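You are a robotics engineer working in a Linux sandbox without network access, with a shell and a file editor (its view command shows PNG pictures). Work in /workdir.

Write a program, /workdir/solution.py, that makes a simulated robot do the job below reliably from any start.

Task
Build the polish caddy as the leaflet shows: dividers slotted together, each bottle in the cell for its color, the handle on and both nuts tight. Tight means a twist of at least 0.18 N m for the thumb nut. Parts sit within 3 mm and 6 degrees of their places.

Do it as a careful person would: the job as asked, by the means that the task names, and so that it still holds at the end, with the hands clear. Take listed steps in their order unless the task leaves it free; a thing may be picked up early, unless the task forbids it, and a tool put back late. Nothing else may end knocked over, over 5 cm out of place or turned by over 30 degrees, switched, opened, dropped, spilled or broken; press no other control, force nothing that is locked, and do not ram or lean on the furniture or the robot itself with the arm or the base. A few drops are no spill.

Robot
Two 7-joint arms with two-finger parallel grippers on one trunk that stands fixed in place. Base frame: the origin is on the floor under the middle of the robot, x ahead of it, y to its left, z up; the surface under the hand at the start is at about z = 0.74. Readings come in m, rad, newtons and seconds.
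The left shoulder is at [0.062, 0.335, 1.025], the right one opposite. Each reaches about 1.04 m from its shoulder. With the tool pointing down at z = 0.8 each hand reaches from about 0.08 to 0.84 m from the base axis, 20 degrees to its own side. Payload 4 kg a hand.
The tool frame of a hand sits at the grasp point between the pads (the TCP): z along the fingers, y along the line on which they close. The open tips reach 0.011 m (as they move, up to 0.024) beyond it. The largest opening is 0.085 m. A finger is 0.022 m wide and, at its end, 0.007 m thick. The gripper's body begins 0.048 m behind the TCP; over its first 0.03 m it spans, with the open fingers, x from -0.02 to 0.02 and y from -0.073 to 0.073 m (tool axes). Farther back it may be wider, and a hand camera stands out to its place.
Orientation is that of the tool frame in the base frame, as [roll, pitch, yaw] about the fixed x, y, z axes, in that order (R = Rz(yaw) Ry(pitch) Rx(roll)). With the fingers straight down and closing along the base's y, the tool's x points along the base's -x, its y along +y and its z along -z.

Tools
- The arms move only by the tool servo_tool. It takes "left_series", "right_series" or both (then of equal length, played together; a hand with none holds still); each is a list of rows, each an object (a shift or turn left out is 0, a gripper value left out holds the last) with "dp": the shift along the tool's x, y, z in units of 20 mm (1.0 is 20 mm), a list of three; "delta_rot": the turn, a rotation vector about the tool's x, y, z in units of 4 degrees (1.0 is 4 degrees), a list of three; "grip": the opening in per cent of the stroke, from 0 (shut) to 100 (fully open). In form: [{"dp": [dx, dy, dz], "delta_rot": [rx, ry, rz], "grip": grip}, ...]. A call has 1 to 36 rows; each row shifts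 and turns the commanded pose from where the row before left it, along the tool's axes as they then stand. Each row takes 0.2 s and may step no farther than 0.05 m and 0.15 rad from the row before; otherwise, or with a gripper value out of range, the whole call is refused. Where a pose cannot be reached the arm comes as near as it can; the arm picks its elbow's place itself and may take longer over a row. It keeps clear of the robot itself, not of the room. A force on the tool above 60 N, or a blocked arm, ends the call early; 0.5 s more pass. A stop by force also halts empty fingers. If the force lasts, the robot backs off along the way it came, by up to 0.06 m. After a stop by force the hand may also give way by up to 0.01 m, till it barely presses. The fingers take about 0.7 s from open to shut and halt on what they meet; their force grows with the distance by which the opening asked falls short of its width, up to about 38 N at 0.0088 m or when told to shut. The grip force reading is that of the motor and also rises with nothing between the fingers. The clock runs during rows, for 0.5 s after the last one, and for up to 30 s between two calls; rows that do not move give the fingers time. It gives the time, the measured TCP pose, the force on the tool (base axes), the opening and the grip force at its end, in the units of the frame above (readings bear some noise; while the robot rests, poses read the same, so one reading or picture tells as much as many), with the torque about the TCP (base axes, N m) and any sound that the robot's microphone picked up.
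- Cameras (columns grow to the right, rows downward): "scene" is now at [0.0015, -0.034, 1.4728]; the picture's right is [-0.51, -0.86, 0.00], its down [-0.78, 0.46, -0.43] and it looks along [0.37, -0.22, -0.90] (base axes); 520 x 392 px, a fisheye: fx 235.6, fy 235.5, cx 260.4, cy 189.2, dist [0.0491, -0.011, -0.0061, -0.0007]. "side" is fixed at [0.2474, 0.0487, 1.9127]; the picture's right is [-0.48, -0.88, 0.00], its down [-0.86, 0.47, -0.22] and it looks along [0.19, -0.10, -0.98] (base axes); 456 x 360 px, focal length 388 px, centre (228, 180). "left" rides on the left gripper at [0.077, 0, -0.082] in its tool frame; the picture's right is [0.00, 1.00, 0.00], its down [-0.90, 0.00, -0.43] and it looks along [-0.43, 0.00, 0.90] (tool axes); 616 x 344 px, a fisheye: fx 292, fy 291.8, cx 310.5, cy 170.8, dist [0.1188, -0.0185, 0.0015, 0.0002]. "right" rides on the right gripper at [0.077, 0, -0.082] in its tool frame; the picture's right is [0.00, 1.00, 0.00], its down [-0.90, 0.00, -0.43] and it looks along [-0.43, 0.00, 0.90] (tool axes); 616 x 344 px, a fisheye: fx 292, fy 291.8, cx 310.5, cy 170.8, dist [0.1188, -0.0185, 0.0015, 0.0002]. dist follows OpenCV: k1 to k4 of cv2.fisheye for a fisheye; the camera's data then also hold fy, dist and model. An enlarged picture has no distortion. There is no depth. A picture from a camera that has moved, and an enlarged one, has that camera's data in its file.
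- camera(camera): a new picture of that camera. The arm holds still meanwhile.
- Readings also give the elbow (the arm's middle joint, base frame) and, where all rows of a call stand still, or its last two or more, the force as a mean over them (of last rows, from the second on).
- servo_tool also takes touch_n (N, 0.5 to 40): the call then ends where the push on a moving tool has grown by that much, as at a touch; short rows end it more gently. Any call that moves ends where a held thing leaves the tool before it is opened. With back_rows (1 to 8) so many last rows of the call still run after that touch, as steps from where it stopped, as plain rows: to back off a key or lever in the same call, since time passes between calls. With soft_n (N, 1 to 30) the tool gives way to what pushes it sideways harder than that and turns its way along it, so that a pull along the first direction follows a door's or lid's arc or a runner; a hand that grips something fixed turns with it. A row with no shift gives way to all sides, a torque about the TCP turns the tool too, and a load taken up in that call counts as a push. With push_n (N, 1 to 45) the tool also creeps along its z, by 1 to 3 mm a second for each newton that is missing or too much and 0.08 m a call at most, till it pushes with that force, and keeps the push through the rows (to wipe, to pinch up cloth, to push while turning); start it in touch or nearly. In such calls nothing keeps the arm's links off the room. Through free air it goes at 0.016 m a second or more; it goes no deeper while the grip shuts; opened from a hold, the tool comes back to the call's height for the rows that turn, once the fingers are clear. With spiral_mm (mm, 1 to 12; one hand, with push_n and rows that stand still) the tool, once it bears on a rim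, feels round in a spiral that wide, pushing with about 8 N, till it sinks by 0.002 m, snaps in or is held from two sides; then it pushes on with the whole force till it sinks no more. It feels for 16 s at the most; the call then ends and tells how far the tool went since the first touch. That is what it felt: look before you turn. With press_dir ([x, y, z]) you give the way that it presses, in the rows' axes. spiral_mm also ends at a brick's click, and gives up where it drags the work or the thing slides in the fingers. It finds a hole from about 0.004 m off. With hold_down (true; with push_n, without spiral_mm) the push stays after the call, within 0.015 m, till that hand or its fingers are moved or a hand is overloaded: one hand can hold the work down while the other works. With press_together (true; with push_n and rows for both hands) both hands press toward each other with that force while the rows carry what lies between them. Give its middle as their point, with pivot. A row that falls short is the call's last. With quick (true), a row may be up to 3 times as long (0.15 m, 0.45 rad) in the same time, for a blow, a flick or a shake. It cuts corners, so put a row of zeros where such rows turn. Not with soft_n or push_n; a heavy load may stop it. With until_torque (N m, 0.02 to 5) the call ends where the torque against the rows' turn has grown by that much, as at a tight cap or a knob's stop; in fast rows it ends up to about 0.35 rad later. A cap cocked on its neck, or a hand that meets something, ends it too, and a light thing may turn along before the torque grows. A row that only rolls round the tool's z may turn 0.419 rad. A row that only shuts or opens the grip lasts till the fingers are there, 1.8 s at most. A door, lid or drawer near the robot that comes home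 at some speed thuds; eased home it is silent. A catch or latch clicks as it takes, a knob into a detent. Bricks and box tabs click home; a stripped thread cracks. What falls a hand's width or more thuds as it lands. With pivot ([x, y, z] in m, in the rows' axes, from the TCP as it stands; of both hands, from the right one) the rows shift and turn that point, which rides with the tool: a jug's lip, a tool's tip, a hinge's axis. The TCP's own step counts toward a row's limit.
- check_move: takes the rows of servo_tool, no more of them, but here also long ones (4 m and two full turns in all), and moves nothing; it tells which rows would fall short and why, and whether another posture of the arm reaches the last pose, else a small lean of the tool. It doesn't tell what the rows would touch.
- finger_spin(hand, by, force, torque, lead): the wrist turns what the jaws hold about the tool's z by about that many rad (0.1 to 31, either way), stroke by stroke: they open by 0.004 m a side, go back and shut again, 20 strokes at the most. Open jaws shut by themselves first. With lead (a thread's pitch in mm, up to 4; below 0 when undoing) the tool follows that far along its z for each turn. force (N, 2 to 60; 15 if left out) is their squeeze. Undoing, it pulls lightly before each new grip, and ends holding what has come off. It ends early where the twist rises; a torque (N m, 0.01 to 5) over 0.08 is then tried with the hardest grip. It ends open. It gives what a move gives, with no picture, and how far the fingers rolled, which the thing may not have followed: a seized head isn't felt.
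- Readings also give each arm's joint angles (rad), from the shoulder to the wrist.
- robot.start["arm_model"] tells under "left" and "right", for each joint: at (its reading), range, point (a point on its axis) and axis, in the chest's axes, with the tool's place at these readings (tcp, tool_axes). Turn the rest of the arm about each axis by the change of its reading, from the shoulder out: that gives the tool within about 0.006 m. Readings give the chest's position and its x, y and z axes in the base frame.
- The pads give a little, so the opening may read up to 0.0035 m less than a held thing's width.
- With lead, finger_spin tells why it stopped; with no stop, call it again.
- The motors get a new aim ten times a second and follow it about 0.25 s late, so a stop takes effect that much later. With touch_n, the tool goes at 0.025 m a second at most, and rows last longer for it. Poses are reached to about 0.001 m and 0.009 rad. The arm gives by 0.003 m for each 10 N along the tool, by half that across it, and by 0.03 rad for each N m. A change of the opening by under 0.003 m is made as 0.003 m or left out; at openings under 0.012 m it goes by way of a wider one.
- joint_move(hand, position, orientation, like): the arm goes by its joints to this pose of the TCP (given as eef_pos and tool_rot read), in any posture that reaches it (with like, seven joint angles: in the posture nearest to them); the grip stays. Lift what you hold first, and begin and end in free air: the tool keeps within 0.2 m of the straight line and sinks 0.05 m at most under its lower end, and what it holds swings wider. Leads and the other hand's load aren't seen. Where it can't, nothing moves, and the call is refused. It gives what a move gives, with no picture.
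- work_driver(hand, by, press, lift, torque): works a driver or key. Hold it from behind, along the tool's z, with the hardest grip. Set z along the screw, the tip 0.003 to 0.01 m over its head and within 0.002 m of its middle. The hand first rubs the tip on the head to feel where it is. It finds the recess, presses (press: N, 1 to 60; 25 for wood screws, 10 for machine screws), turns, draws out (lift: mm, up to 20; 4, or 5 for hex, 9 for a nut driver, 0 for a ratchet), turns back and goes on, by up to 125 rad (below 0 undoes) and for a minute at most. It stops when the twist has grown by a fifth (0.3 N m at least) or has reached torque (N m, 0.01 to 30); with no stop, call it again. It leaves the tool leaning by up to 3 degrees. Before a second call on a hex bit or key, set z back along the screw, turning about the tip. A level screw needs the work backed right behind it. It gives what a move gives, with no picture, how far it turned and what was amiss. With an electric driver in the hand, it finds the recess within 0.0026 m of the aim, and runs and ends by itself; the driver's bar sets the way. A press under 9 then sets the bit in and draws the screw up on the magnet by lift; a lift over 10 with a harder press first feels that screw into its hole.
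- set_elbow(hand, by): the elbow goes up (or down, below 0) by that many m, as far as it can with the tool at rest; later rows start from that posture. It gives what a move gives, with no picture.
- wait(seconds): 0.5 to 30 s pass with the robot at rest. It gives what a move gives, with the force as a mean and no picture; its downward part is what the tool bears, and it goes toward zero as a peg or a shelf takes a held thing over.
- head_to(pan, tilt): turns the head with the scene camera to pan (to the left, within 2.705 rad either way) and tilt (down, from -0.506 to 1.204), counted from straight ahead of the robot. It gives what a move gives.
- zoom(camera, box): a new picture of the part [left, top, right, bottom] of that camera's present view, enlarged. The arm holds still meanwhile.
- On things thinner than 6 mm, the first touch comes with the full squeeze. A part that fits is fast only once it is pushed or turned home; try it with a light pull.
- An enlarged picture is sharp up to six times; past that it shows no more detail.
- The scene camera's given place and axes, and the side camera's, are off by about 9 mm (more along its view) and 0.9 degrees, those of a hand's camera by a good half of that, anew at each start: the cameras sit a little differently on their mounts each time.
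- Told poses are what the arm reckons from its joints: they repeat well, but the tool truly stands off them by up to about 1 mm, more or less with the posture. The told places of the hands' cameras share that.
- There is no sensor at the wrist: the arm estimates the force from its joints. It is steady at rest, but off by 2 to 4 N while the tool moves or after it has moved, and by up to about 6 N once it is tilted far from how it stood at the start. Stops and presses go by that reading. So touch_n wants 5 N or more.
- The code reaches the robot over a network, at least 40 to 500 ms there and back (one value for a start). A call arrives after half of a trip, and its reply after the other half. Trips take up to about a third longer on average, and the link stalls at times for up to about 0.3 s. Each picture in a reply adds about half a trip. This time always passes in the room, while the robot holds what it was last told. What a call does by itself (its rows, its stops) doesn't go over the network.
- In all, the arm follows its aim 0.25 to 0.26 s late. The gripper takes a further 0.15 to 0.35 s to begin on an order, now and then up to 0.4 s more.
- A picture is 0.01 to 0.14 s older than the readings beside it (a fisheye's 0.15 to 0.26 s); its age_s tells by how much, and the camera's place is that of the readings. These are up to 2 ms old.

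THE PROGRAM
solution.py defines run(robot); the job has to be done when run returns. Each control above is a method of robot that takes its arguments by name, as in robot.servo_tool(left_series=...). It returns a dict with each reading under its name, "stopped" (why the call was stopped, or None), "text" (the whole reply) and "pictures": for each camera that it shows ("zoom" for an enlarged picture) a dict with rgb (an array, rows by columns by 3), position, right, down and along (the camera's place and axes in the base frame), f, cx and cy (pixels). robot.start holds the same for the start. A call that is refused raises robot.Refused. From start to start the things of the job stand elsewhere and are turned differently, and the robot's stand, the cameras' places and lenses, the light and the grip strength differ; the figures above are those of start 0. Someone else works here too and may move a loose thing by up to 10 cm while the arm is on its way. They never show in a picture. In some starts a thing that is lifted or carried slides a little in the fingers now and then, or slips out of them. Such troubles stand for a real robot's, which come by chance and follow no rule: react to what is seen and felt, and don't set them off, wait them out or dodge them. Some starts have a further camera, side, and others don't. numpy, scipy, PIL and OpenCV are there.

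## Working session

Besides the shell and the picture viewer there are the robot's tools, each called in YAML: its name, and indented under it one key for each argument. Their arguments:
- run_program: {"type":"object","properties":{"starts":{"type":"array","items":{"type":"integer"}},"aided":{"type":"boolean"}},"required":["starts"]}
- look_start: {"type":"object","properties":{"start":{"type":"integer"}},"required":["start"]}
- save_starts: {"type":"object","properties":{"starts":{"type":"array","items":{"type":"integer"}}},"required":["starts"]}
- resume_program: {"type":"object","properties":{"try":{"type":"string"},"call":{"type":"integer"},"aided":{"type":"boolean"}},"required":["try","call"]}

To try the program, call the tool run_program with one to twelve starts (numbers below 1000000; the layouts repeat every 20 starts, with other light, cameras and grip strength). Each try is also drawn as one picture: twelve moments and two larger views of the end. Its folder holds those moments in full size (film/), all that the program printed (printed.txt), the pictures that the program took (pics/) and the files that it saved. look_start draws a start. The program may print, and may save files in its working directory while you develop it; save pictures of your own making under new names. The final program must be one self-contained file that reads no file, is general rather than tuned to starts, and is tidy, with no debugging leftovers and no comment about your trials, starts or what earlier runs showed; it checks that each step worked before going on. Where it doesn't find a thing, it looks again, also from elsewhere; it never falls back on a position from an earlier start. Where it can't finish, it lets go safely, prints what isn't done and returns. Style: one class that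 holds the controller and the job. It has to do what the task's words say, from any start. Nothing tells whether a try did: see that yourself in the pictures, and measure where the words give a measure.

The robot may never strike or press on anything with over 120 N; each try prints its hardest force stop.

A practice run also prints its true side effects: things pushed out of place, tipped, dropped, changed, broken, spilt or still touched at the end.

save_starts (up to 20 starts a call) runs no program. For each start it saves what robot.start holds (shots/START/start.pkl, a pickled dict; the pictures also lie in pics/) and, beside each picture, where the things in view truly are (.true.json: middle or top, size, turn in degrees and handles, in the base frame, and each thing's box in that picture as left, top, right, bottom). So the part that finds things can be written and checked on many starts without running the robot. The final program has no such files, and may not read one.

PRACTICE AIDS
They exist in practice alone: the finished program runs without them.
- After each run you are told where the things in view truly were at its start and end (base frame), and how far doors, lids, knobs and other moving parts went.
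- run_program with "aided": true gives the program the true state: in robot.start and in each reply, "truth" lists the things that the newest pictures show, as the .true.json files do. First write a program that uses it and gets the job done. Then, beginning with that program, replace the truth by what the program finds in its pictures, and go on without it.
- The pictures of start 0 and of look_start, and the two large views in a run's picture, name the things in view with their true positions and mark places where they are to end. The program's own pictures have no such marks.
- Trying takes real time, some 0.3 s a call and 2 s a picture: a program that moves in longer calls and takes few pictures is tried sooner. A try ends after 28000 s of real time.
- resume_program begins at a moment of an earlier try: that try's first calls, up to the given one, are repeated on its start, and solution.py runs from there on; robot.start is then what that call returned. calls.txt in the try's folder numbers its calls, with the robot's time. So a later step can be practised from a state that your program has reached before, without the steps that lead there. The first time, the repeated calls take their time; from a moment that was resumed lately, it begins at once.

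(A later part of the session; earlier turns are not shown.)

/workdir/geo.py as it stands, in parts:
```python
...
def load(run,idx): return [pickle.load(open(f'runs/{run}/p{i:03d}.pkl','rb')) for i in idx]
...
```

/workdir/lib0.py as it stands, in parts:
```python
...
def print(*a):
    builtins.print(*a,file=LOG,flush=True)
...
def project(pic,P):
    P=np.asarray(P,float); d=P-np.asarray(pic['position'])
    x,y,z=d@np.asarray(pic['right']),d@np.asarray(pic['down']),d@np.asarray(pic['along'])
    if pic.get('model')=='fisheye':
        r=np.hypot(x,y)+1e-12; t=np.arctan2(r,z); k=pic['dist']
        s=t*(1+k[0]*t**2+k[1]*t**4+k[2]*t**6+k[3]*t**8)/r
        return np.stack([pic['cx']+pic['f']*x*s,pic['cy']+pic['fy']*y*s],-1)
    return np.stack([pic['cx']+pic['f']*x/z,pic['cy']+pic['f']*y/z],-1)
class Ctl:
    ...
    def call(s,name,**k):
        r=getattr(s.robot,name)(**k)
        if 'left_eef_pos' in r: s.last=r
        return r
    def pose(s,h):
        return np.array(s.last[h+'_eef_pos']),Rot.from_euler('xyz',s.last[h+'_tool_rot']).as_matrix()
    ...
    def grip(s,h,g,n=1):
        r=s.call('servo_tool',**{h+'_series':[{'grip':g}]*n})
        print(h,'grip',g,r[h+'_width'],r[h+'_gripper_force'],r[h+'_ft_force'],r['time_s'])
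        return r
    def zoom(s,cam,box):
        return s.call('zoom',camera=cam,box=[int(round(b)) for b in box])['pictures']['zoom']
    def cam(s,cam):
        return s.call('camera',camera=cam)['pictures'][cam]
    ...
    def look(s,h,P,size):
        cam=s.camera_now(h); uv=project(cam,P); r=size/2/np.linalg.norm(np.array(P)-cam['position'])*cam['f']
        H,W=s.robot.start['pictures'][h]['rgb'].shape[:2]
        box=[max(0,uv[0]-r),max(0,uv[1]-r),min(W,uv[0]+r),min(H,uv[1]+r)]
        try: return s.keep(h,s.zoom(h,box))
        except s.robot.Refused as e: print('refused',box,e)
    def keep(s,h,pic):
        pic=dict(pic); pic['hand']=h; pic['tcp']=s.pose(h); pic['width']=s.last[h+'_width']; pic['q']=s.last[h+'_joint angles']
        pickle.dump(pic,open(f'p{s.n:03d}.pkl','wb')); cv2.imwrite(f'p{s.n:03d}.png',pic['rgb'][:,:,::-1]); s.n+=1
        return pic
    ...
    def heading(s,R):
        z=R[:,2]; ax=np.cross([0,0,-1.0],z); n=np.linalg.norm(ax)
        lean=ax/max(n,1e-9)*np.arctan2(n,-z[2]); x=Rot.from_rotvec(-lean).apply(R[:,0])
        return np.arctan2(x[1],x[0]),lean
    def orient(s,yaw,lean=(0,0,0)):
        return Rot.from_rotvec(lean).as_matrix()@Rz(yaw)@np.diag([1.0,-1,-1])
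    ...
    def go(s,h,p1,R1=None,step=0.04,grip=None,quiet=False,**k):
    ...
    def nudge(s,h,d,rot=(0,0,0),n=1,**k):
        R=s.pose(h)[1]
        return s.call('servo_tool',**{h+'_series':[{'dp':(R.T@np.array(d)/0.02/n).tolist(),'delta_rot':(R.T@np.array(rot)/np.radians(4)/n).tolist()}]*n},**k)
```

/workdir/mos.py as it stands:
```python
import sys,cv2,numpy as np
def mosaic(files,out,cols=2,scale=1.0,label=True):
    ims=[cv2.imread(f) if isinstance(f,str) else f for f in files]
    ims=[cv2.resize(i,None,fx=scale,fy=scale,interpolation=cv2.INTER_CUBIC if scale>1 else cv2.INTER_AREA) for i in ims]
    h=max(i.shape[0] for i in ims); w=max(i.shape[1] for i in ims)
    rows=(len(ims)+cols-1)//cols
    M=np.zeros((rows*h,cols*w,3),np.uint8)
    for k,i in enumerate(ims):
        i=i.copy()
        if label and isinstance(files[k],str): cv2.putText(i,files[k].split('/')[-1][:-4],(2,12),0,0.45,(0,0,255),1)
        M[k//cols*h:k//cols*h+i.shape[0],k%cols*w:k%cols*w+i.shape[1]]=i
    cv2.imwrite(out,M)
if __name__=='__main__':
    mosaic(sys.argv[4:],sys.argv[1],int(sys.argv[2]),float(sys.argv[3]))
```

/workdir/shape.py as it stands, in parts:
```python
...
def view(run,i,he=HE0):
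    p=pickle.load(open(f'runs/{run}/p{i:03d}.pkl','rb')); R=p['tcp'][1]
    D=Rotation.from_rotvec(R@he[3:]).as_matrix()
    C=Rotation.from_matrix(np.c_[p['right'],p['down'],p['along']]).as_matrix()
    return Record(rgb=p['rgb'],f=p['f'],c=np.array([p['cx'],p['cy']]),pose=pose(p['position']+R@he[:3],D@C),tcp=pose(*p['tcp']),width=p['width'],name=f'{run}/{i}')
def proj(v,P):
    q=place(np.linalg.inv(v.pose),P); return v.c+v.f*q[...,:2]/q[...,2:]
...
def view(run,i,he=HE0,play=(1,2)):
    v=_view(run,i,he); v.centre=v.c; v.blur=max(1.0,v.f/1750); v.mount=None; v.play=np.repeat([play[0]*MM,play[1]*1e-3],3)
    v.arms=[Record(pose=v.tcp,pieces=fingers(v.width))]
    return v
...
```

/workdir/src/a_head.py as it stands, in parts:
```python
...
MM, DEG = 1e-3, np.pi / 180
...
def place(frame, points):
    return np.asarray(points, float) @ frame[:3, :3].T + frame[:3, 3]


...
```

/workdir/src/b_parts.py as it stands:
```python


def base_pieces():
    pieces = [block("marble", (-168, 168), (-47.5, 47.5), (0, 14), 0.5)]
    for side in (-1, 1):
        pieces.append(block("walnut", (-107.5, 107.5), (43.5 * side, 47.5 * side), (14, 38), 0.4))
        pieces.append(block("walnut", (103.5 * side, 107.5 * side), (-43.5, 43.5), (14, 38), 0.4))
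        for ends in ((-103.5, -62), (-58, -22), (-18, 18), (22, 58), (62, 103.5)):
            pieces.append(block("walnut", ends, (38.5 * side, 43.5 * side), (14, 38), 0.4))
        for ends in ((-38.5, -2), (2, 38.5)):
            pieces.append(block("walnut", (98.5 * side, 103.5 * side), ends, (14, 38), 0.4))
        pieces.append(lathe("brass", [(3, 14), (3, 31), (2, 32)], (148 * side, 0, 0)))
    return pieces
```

View /workdir/v/a.png

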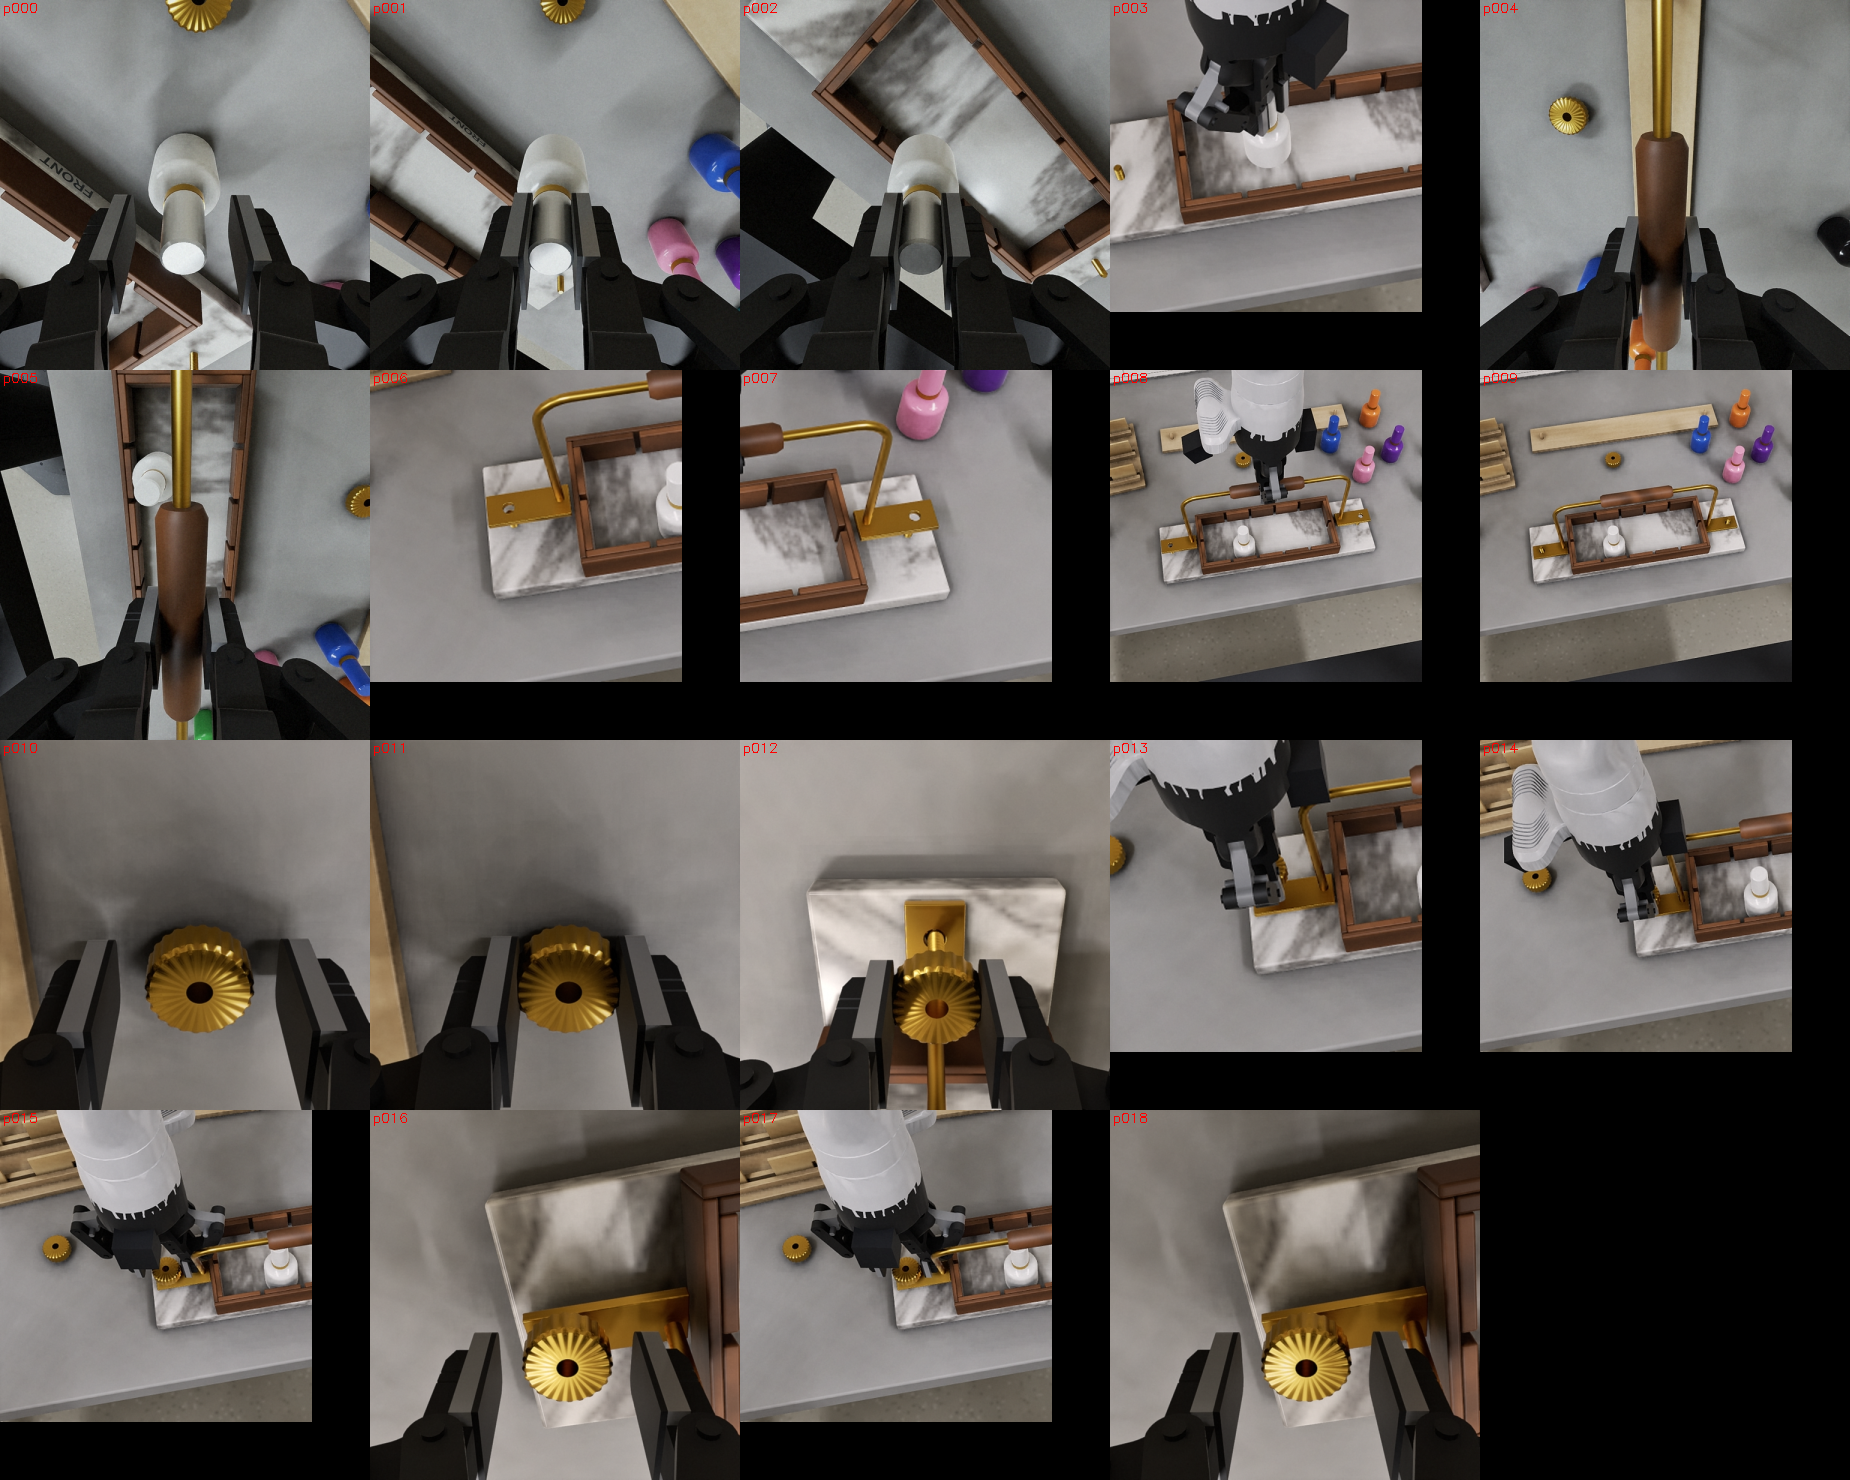

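```bash
cd /workdir && tail -14 runs/011_start0/calls.txt | cut -c1-150; cat > e9.py <<'E'
def scene(c,P,r=25):
    uv=project(c.sc,P); return c.keep('left',c.zoom('scene',[uv[0]-r,uv[1]-r,uv[0]+r,uv[1]+r]))
def run(robot):
    c=Ctl(robot); d=np.radians; h='left'
    c.last=c.call('wait',seconds=0.5)
    c.sc=c.cam('scene')
    S=c.pose(h)[0]; print(S,c.last['left_ft_force'],c.last['left_ft_torque'])
    def side():
        p=c.cam('right'); uv=project(p,S+[0,0,0.04]); c.keep('right',c.zoom('right',[uv[0]-90,max(0,uv[1]-90),uv[0]+90,min(344,uv[1]+90)]))
    a=d(35); R=c.orient(d(10),-d(75)*np.array([-np.sin(d(10)),np.cos(d(10)),0]))
    def rows(ang,n,dz=0,g=None):
        r={'delta_rot':[0,0,ang/n/4],'dp':[0,0,dz/n/20]}
        if g is not None: r['grip']=g
        return [r]*n
    def rep(tag,r): print(tag,((c.pose(h)[0]-S)*1e3).round(1),np.degrees(c.heading(c.pose(h)[1])[0]).round(1),r['left_width'],r['left_gripper_force'],r['left_ft_force'],r['left_ft_torque'],r['time_s'],(r['stopped'] or '')[:70],r.get('sound',''))
    rep('turn',c.call('servo_tool',left_series=rows(30,3,0.08),until_torque=0.25))
    for k in range(16):
        r=c.call('servo_tool',left_series=[{'grip':38}]+rows(-60,3)+[{}]+[{'grip':0}])
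        if k<3: rep('back',r)
        r=c.call('servo_tool',left_series=rows(60,4,0.167),until_torque=0.25); rep('turn',r)
        if k%5==0: c.keep(h,c.zoom(h,[210,60,410,290])); scene(c,S,35)
        if r['stopped']: print(r['text']); break
    c.grip(h,38); c.keep(h,c.zoom(h,[210,60,410,290]))
    c.go(h,S+[0,0,0.15],c.pose(h)[1]); c.go(h,S+[0,0,0.15],c.orient(d(90)));c.go(h,S+[0.04,0.0,0.10],c.orient(d(90)))
    c.look(h,S-[0,0,0.025],0.06)
    P=np.array([0.42,0.12,1.0]); c.go(h,P,c.orient(0))
    c.go('right',[0.42,-0.3,1.02],c.orient(d(60)))
    c.go('right',[0.42,-0.2,1.0],c.orient(d(90),[d(85),0,0]))
    c.keep('right',c.cam('right'))
    p=c.cam('right'); uv=project(p,P+[0,0,0.08]); c.keep('right',c.zoom('right',[uv[0]-110,max(0,uv[1]-110),uv[0]+110,min(344,uv[1]+110)])); pickle.dump(c.pose(h),open('a.pkl','wb'))
    c.go(h,P,c.orient(d(90)))
    c.keep('right',c.zoom('right',[uv[0]-110,max(0,uv[1]-110),uv[0]+110,min(344,uv[1]+110)])); pickle.dump(c.pose(h),open('b.pkl','wb'))
E
cat lib0.py e9.py > solution.py
```

```text
52 94.3 s servo_tool
53 95.4 s servo_tool
54 96.5 s servo_tool
55 97.6 s servo_tool
56 98.0 s zoom
57 98.7 s zoom
58 101.1 s servo_tool
59 101.5 s zoom
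60 119.9 s finger_spin
61 120.3 s zoom
62 121.0 s zoom
63 133.2 s finger_spin
64 133.7 s zoom
65 134.3 s zoom
```

resume_program:
  try: "011_start0"
  call: 58
  aided: true

```text
start 0: the program crashed; ended at 203 s after 48 calls; force stops 0; side effects: none; picture: runs/012_start0/film.png
truly, at the start (base frame, m): caddy base middle [0.365, -0.08, 0.759], turned 89.0 degrees; long divider middle [0.612, 0.225, 0.767], turned -84.0 degrees; short divider middle [0.557, 0.278, 0.767], turned -84.0 degrees; short divider middle [0.568, 0.162, 0.767], turned -84.0 degrees; short divider middle [0.507, 0.273, 0.767], turned -84.0 degrees; short divider middle [0.518, 0.158, 0.767], turned -84.0 degrees; gel polish bottle middle [0.36, -0.448, 0.778], turned 141.0 degrees; gel polish bottle middle [0.575, -0.31, 0.778], turned 156.0 degrees; gel polish bottle middle [0.298, -0.569, 0.778], turned 84.0 degrees; gel polish bottle middle [0.393, -0.374, 0.778], turned 101.0 degrees; gel polish bottle middle [0.458, -0.414, 0.778], turned -82.0 degrees; gel polish bottle middle [0.46, -0.267, 0.778], turned -147.0 degrees; gel polish bottle middle [0.493, -0.327, 0.778], turned -20.0 degrees; gel polish bottle middle [0.532, -0.226, 0.778], turned 26.0 degrees; gel polish bottle middle [0.464, -0.12, 0.778], turned 131.0 degrees; gel polish bottle middle [0.76, -0.178, 0.778], turned -148.0 degrees
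truly, at the end (base frame, m): caddy base middle [0.365, -0.08, 0.759], turned 89.0 degrees; long divider middle [0.612, 0.225, 0.767], turned -84.0 degrees; short divider middle [0.557, 0.278, 0.767], turned -84.0 degrees; short divider middle [0.568, 0.162, 0.767], turned -84.0 degrees; short divider middle [0.507, 0.273, 0.767], turned -84.0 degrees; short divider middle [0.518, 0.158, 0.767], turned -84.0 degrees; gel polish bottle middle [0.36, -0.448, 0.778], turned 141.0 degrees; gel polish bottle middle [0.575, -0.31, 0.778], turned 156.0 degrees; gel polish bottle middle [0.298, -0.569, 0.778], turned 84.0 degrees; gel polish bottle middle [0.393, -0.374, 0.778], turned 101.0 degrees; gel polish bottle middle [0.458, -0.414, 0.778], turned -82.0 degrees; gel polish bottle middle [0.46, -0.267, 0.778], turned -147.0 degrees; gel polish bottle middle [0.493, -0.327, 0.778], turned -20.0 degrees; gel polish bottle middle [0.532, -0.226, 0.778], turned 26.0 degrees; gel polish bottle middle [0.345, -0.042, 0.792], turned 131.0 degrees; gel polish bottle middle [0.76, -0.178, 0.778], turned -148.0 degrees
Traceback (most recent call last):
  File "solution.py", line 131, in run
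    c.look(h,S-[0,0,0.025],0.06)
    ~~~~~~^^^^^^^^^^^^^^^^^^^^^^
  File "solution.py", line 62, in look
    cam=s.camera_now(h); uv=project(cam,P); r=size/2/np.linalg.norm(np.array(P)-cam['position'])*cam['f']
  File "solution.py", line 56, in camera_now
    p,R=s.pose(h); pic=dict(s.robot.start['pictures'][h]); pic.pop('rgb')
                            ~~~~~~~~~~~~~~~~~~~~~~~~~^^^
KeyError: 'left'
```

```bash
cd /workdir && D=$(ls -d runs/012*); cat $D/log.txt | sed 's/q \[[^]]*\]//' | cut -c1-250 && python3 mos.py v/a.png 5 0.6 $D/p0*.png
```

```text
[0.366  0.0697 0.798 ] [0.6, -0.9, 0.0] [0.09, -0.02, -0.07]
turn [-0.2 -0.2  0.4] 59.7 0.0263 37.9 [-0.8, -0.7, 0.2] [0.11, -0.19, -0.05] 104.7  
back [0.1 0.  0.5] 119.5 0.0263 37.4 [0.7, -0.6, -0.8] [0.2, 0.02, -0.1] 108.0  
turn [0.3 0.  0.3] 59.7 0.0263 37.8 [0.2, -0.1, -0.1] [-0.02, -0.03, -0.1] 110.5  
back [ 0.3 -0.3  0.3] 119.5 0.0263 37.6 [-0.4, 0.2, 1.1] [-0.17, -0.02, -0.1] 115.0  
turn [ 0.1 -0.2  0.1] 59.4 0.0263 37.2 [-1.8, 1.6, 0.5] [-0.09, -0.36, -0.03] 117.2  
back [ 0.1 -0.2  0.3] 119.5 0.0263 37.7 [0.0, -1.6, 0.7] [0.42, -0.14, 0.01] 120.7  
turn [ 0.1 -0.2  0.1] 59.5 0.0259 37.3 [2.0, 0.7, -0.6] [0.15, 0.05, 0.13] 122.4  
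turn [0.3 0.1 0.2] 59.6 0.0259 38.3 [1.0, -0.3, 1.4] [0.38, -0.05, -0.07] 127.6  
turn [ 0.3  0.1 -0.1] 59.5 0.0259 38.0 [1.9, 0.6, 0.7] [0.1, -0.22, 0.02] 132.7  
turn [-0.1 -0.3 -0.6] 59.6 0.0259 37.7 [1.8, 0.0, -0.8] [0.02, -0.02, -0.1] 137.8  
turn [ 0.1  0.  -0.3] 59.4 0.0259 38.4 [1.7, 0.9, -0.4] [0.03, 0.01, 0.02] 144.5  
turn [ 0.  -0.2 -0.1] 59.5 0.0259 37.7 [0.1, 0.1, 2.2] [0.07, -0.22, 0.03] 150.2  
turn [ 0.  -0.2 -0.7] 59.3 0.0259 37.6 [0.1, 0.1, 0.0] [0.08, -0.2, 0.1] 155.1  
turn [ 0.1  0.1 -0.9] 59.8 0.0259 38.0 [0.1, -0.3, 0.0] [0.0, -0.14, 0.0] 161.1  
turn [0.5 0.4 1. ] 59.3 0.0259 38.5 [0.5, 0.1, 1.8] [0.02, -0.15, 0.0] 167.1  
turn [ 0.5  0.3 -0.5] 59.4 0.0259 37.3 [3.2, 2.5, 0.3] [0.03, -0.1, 0.11] 173.9  
turn [0.3 0.  0.1] 59.3 0.0259 37.8 [-0.3, -1.2, 1.2] [0.13, -0.23, -0.1] 179.0  
turn [ 0.3  0.1 -0.1] 59.6 0.0259 37.7 [1.5, -0.9, 0.2] [0.3, -0.16, -0.02] 184.1  
turn [ 0.2 -0.2 -0.1] 59.4 0.0259 37.1 [1.4, -0.7, 1.0] [0.14, -0.13, -0.04] 189.1  
turn [ 0.1 -0.3  0.5] 59.3 0.0259 37.6 [0.5, -0.3, -1.3] [0.19, -0.18, 0.0] 194.3  
left grip 38 0.0324 0.1 [-0.6, -0.6, -1.4] 197.4
left go [0.366  0.0697 0.948 ] err [-0.4 -0.2  0.1] [-0.06 -0.1  -0.11] F [-1.6, 0.2, -0.6]  None 199.7
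left go [0.366  0.0697 0.948 ] err [ 0.5 -0.4 -1.2] [ 0.23 -0.09  0.18] F [0.9, -0.8, -0.5]  None 201.4
left go [0.406  0.0697 0.898 ] err [-0.1  0.2  0.5] [-0.    0.32  0.01] F [-1.0, 1.8, 0.4]  None 202.7
```

View /workdir/v/a.png

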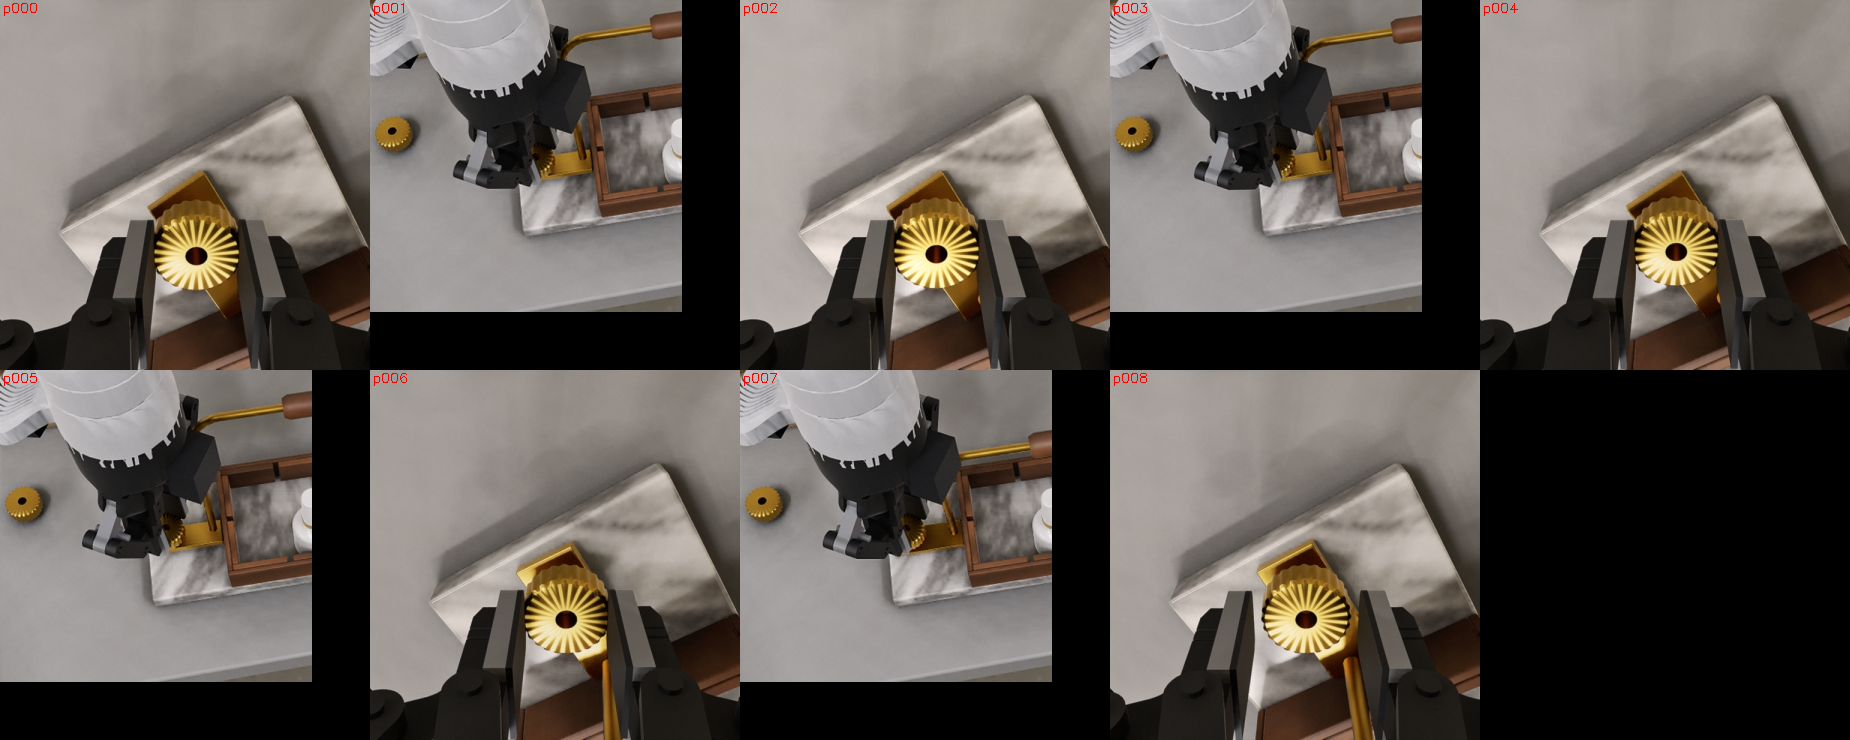

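```bash
cd /workdir && cat > e10.py <<'E'
def run(robot):
    c=Ctl(robot); d=np.radians; h='left'
    P=np.array([0.42,0.14,0.98]); c.go(h,P,c.orient(0),grip=36)
    c.go('right',[0.42,-0.3,1.02],c.orient(d(60)))
    c.go('right',[0.42,-0.2,0.99],c.orient(d(90),[d(85),0,0]))
    p=c.cam('right'); uv=project(p,P+[0,0,0.08]); box=[uv[0]-85,max(0,uv[1]-85),uv[0]+85,min(344,uv[1]+85)]
    for k,a in enumerate((0,90,-90)):
        c.go(h,P,c.orient(d(a)))
        c.keep('right',c.zoom('right',box)); pickle.dump(c.pose(h),open(f'a{k}.pkl','wb'))
    c.go('right',[0.3,-0.5,1.05],c.orient(d(0)))
    # fine motion study
    rng=np.random.default_rng(0); out=[]
    for P,yaw in (([0.365,-0.08,0.84],-90),([0.58,0.0,0.84],0)):
        c.go(h,P,c.orient(d(yaw)))
        def step(tag,dp,n=1,**k):
            r=c.nudge(h,np.array(dp)*1e-3,n=n,**k); p,R=c.pose(h); out.append((tag,dp,p,R,r['left_joint angles'],r['time_s']))
        step('zero',[0,0,0])
        for i in range(6):
            for k in range(4): step('down3',[0,0,-3])
            step('up',[0,0,12])
        for i in range(4):
            step('slow',[0,0,-12],12); step('up',[0,0,12])
        for i in range(4):
            step('touch',[0,0,-12],4,touch_n=6); step('up',[0,0,12])
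        for i in range(10): step('tiny',[0,0,-0.3])
        for i in range(10): step('tinyq',[0,0,-0.3],until_torque=1.0)
        for i in range(24):
            a=rng.normal(size=2)*0.6; step('lat',[a[0],a[1],3*(-1)**i])
    pickle.dump(out,open('steps.pkl','wb'))
E
cat lib0.py e10.py > solution.py
```

```text
(no output)
```

run_program:
  starts: [0]
  aided: true

```text
start 0: the program ran to its end; ended at 267 s after 195 calls; force stops 0; side effects: pc bail is still touched; picture: runs/013_start0/film.png
truly, at the start (base frame, m): caddy base middle [0.365, -0.08, 0.759], turned 89.0 degrees; long divider middle [0.612, 0.225, 0.767], turned -84.0 degrees; short divider middle [0.557, 0.278, 0.767], turned -84.0 degrees; short divider middle [0.568, 0.162, 0.767], turned -84.0 degrees; short divider middle [0.507, 0.273, 0.767], turned -84.0 degrees; short divider middle [0.518, 0.158, 0.767], turned -84.0 degrees; gel polish bottle middle [0.36, -0.448, 0.778], turned 141.0 degrees; gel polish bottle middle [0.575, -0.31, 0.778], turned 156.0 degrees; gel polish bottle middle [0.298, -0.569, 0.778], turned 84.0 degrees; gel polish bottle middle [0.393, -0.374, 0.778], turned 101.0 degrees; gel polish bottle middle [0.458, -0.414, 0.778], turned -82.0 degrees; gel polish bottle middle [0.46, -0.267, 0.778], turned -147.0 degrees; gel polish bottle middle [0.493, -0.327, 0.778], turned -20.0 degrees; gel polish bottle middle [0.532, -0.226, 0.778], turned 26.0 degrees; gel polish bottle middle [0.464, -0.12, 0.778], turned 131.0 degrees; gel polish bottle middle [0.76, -0.178, 0.778], turned -148.0 degrees
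truly, at the end (base frame, m): caddy base middle [0.365, -0.08, 0.759], turned 89.0 degrees; long divider middle [0.612, 0.225, 0.767], turned -84.0 degrees; short divider middle [0.557, 0.278, 0.767], turned -84.0 degrees; short divider middle [0.568, 0.162, 0.767], turned -84.0 degrees; short divider middle [0.507, 0.273, 0.767], turned -84.0 degrees; short divider middle [0.518, 0.158, 0.767], turned -84.0 degrees; gel polish bottle middle [0.36, -0.448, 0.778], turned 141.0 degrees; gel polish bottle middle [0.575, -0.31, 0.778], turned 156.0 degrees; gel polish bottle middle [0.298, -0.569, 0.778], turned 84.0 degrees; gel polish bottle middle [0.393, -0.374, 0.778], turned 101.0 degrees; gel polish bottle middle [0.458, -0.414, 0.778], turned -82.0 degrees; gel polish bottle middle [0.46, -0.267, 0.778], turned -147.0 degrees; gel polish bottle middle [0.493, -0.327, 0.778], turned -20.0 degrees; gel polish bottle middle [0.532, -0.226, 0.778], turned 26.0 degrees; gel polish bottle middle [0.464, -0.12, 0.778], turned 131.0 degrees; gel polish bottle middle [0.76, -0.178, 0.778], turned -148.0 degrees
```

```bash
cd /workdir && cat > t10.py <<'E'
from shape import *
ims=[]
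for k in range(3):
    v=view('013_start0',k,he=np.zeros(6)); p,R=pickle.load(open(f'runs/013_start0/a{k}.pkl','rb')); T=pose(p,R)
    im=v.rgb[:,:,::-1].copy(); ax=0 if k==0 else 1
    for z in range(-180,41,20):
        a=np.zeros((2,3)); a[:,2]=z; a[:,ax]=(-100,100); u=proj(v,place(T,a*MM)).round().astype(int); cv2.line(im,u[0],u[1],(0,0,255),1); cv2.putText(im,str(z),u[0],0,0.4,(0,0,255))
    for x in range(-100,101,20):
        a=np.zeros((2,3)); a[:,2]=(-180,40); a[:,ax]=x; u=proj(v,place(T,a*MM)).round().astype(int); cv2.line(im,u[0],u[1],(0,0,255),1); cv2.putText(im,str(x),u[1]+[-8,12],0,0.4,(0,0,255))
    ims.append(im); print(place(np.linalg.inv(T),v.pose[:3,3]))
mosaic(ims,'v/a.png',3)
out=pickle.load(open('runs/013_start0/steps.pkl','rb'))
line=''
for tag,dp,p,R,q,t in out:
    if tag=='zero': cmd=p*1e3; R0=R; print('---')
    cmd=cmd+dp; e=p*1e3-cmd
    line+=f'{tag}({e[0]:.1f},{e[1]:.1f},{e[2]:.1f}|{np.degrees(Rotation.from_matrix(R@R0.T).as_rotvec()[2]):.1f}) '
    if len(line)>170: print(line); line=''
print(line)
E
python3 t10.py
```

```text
[-0.    0.42 -0.09]
[-0.42  0.   -0.09]
[ 0.42 -0.   -0.09]
---
zero(0.0,0.0,0.0|0.0) down3(0.9,0.7,0.4|0.0) down3(0.6,0.6,0.2|0.0) down3(0.6,0.5,0.2|0.0) down3(0.7,0.6,0.1|0.0) up(0.6,0.8,0.6|0.1) down3(0.4,0.4,0.6|0.0) down3(0.6,0.3,0.6|0.0) 
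down3(0.7,0.4,0.6|0.0) down3(0.6,0.0,0.5|0.0) up(0.3,0.3,0.5|0.1) down3(0.3,0.4,0.1|0.0) down3(0.2,0.5,0.2|0.0) down3(0.1,0.2,0.3|0.0) down3(0.3,0.1,0.2|0.0) up(0.3,0.6,0.2|0.1) 
down3(0.2,0.5,0.1|0.0) down3(0.3,0.1,0.5|0.0) down3(0.3,0.2,0.5|0.0) down3(0.4,0.1,0.4|0.0) up(0.1,0.4,0.5|0.1) down3(0.2,0.2,0.2|0.0) down3(0.1,0.1,0.4|0.0) down3(0.1,0.3,0.3|0.0) 
down3(0.3,-0.1,0.1|0.0) up(0.4,0.2,0.5|0.1) down3(0.9,0.8,0.1|0.0) down3(0.7,-0.1,0.4|0.0) down3(0.8,0.2,0.0|0.0) down3(0.8,-0.1,0.0|0.0) up(0.7,0.6,0.3|0.1) slow(1.0,0.5,0.6|0.0) 
up(0.0,-0.1,0.0|-0.0) slow(0.6,0.4,0.1|0.0) up(0.2,0.9,-0.1|0.0) slow(0.8,0.4,0.2|0.0) up(0.5,0.6,0.6|0.0) slow(0.8,0.5,0.1|0.0) up(-0.3,0.3,0.1|0.0) touch(0.5,0.3,-0.1|0.0) 
up(0.1,0.3,0.5|-0.0) touch(0.2,0.0,-0.4|0.0) up(0.1,0.4,0.9|0.0) touch(0.4,0.0,-0.4|0.0) up(0.3,0.4,0.7|0.0) touch(0.6,-0.2,0.4|0.0) up(0.3,0.4,0.7|0.1) tiny(0.3,0.3,0.8|0.0) 
tiny(0.2,0.2,-0.1|0.0) tiny(0.2,0.2,0.3|0.0) tiny(0.2,0.2,0.6|0.0) tiny(0.1,0.5,-0.1|0.0) tiny(0.1,0.5,0.3|0.0) tiny(0.1,0.5,0.6|0.0) tiny(0.1,0.5,0.9|0.0) tiny(0.1,0.4,0.3|0.0) 
tiny(0.2,0.3,0.7|0.0) tinyq(0.2,0.4,1.0|0.0) tinyq(0.2,0.5,0.1|0.0) tinyq(0.3,0.4,0.5|0.0) tinyq(0.2,0.4,0.8|0.0) tinyq(0.0,0.5,0.3|0.0) tinyq(0.0,0.5,0.6|0.0) tinyq(0.0,0.5,0.9|0.0) 
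tinyq(0.0,0.5,1.2|0.0) tinyq(0.1,0.3,0.3|0.0) tinyq(0.1,0.3,0.7|0.0) lat(0.6,0.4,0.4|0.0) lat(0.3,0.2,0.2|0.0) lat(0.5,0.1,0.7|-0.0) lat(0.3,0.3,0.2|0.0) lat(0.1,-0.0,0.6|-0.0) 
lat(0.4,0.1,0.1|0.0) lat(0.1,0.3,-0.0|0.0) lat(0.5,0.5,0.6|0.1) lat(0.3,0.2,0.5|0.0) lat(0.9,0.6,0.2|0.0) lat(0.8,0.1,0.2|-0.0) lat(0.3,0.3,-0.0|0.0) lat(0.9,-0.3,0.2|-0.0) 
lat(0.4,0.7,-0.1|0.0) lat(1.0,0.3,0.5|-0.0) lat(0.3,0.7,0.3|0.0) lat(0.6,-0.3,0.8|-0.0) lat(1.4,0.5,-0.0|0.0) lat(1.0,-0.5,0.6|0.0) lat(0.2,0.5,-0.2|0.0) lat(0.2,-0.1,0.5|0.0) 
---
lat(1.0,0.1,0.7|0.1) lat(0.7,0.2,0.1|0.0) lat(0.5,0.4,-0.0|0.0) zero(0.0,0.0,0.0|0.0) down3(0.0,-0.3,-0.0|0.0) down3(0.4,-0.4,-0.1|0.0) down3(0.5,-0.3,-0.2|0.0) down3(0.6,-0.4,0.4|0.0) 
up(0.3,-0.3,0.4|0.0) down3(0.3,-0.2,-0.2|0.0) down3(0.2,-0.3,-0.0|0.0) down3(0.3,-0.4,0.1|0.0) down3(0.8,-0.7,0.1|0.0) up(0.1,-0.3,0.5|0.0) down3(0.3,-0.4,-0.0|0.0) down3(0.4,-0.4,0.4|0.0) 
down3(0.4,-0.5,0.2|0.0) down3(0.2,-0.6,-0.0|0.0) up(0.1,-0.1,0.2|0.0) down3(0.1,-0.4,-0.2|0.0) down3(0.7,-0.4,0.6|0.0) down3(0.5,-0.5,-0.1|0.0) down3(0.6,-0.6,-0.4|0.0) up(0.6,-0.2,0.5|-0.0) 
down3(0.2,0.1,-0.4|0.0) down3(0.2,-0.3,-0.0|0.0) down3(0.3,-0.3,-0.0|0.0) down3(0.6,-0.2,-0.1|0.0) up(0.2,0.1,0.1|0.0) down3(0.3,-0.1,0.1|0.0) down3(0.4,-0.2,0.1|0.0) down3(0.5,-0.2,0.1|0.0) 
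down3(0.7,-0.3,0.3|0.0) up(0.1,0.3,0.3|0.0) slow(0.9,-0.5,0.1|0.0) up(0.3,0.0,0.0|0.0) slow(0.4,-0.2,0.5|0.0) up(0.1,-0.1,0.2|0.0) slow(0.3,-0.3,0.6|0.0) up(0.1,-0.2,-0.2|0.0) 
slow(0.7,-0.4,0.3|0.0) up(0.5,-0.2,0.5|0.0) touch(0.9,-0.4,-0.0|0.0) up(-0.2,-0.4,0.6|-0.1) touch(0.4,-0.3,-0.0|0.0) up(0.0,-0.2,0.2|0.0) touch(0.3,-0.3,-0.1|0.0) up(0.1,-0.2,0.1|0.0) 
touch(0.2,-0.5,-0.3|0.0) up(-0.1,-0.3,-0.1|0.0) tiny(0.0,-0.3,0.2|0.0) tiny(-0.1,-0.3,0.5|0.0) tiny(-0.1,-0.3,0.8|0.0) tiny(0.8,-0.7,-0.1|0.0) tiny(0.8,-0.7,0.4|0.0) tiny(0.8,-0.7,0.6|0.0) 
tiny(0.6,-0.8,-0.1|0.0) tiny(0.6,-0.7,0.1|0.0) tiny(0.6,-0.7,0.4|0.0) tiny(0.6,-0.7,0.8|0.0) tinyq(0.6,-0.6,0.4|0.0) tinyq(0.7,-0.6,0.7|0.0) tinyq(0.7,-0.6,1.0|0.0) tinyq(0.7,-0.9,-0.1|0.0) 
tinyq(0.7,-0.8,0.2|0.0) tinyq(0.7,-0.8,0.5|0.0) tinyq(0.7,-0.9,0.2|0.0) tinyq(0.7,-0.8,0.4|0.0) tinyq(0.7,-0.8,0.7|0.0) tinyq(0.6,-0.7,0.3|0.0) lat(0.6,0.1,0.1|0.0) lat(0.8,-0.2,-0.0|0.0) 
lat(1.0,-0.7,0.8|-0.0) lat(0.3,0.3,0.3|0.0) lat(-0.2,-0.2,-0.3|0.0) lat(0.9,-0.0,0.5|0.0) lat(0.2,-0.0,0.3|0.0) lat(0.7,-0.6,-0.1|0.0) lat(0.6,-0.5,0.3|0.0) lat(0.3,-0.2,0.4|0.0) 
lat(-0.1,-0.1,0.2|0.0) lat(0.5,0.4,-0.2|0.0) lat(1.1,0.2,0.9|0.0) lat(0.2,-0.7,0.1|0.0) lat(0.8,0.5,0.2|0.0) lat(0.1,0.6,-0.3|-0.0) lat(0.7,0.1,-0.0|0.0) lat(0.1,-0.6,-0.1|0.0) 
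lat(0.1,-0.1,0.7|0.0) lat(0.5,0.3,-0.1|0.0) lat(-0.1,-0.3,0.8|0.0) lat(0.0,0.2,0.1|0.0) lat(-0.2,-0.4,0.9|0.0) lat(0.2,-0.1,-0.0|0.0) 
```

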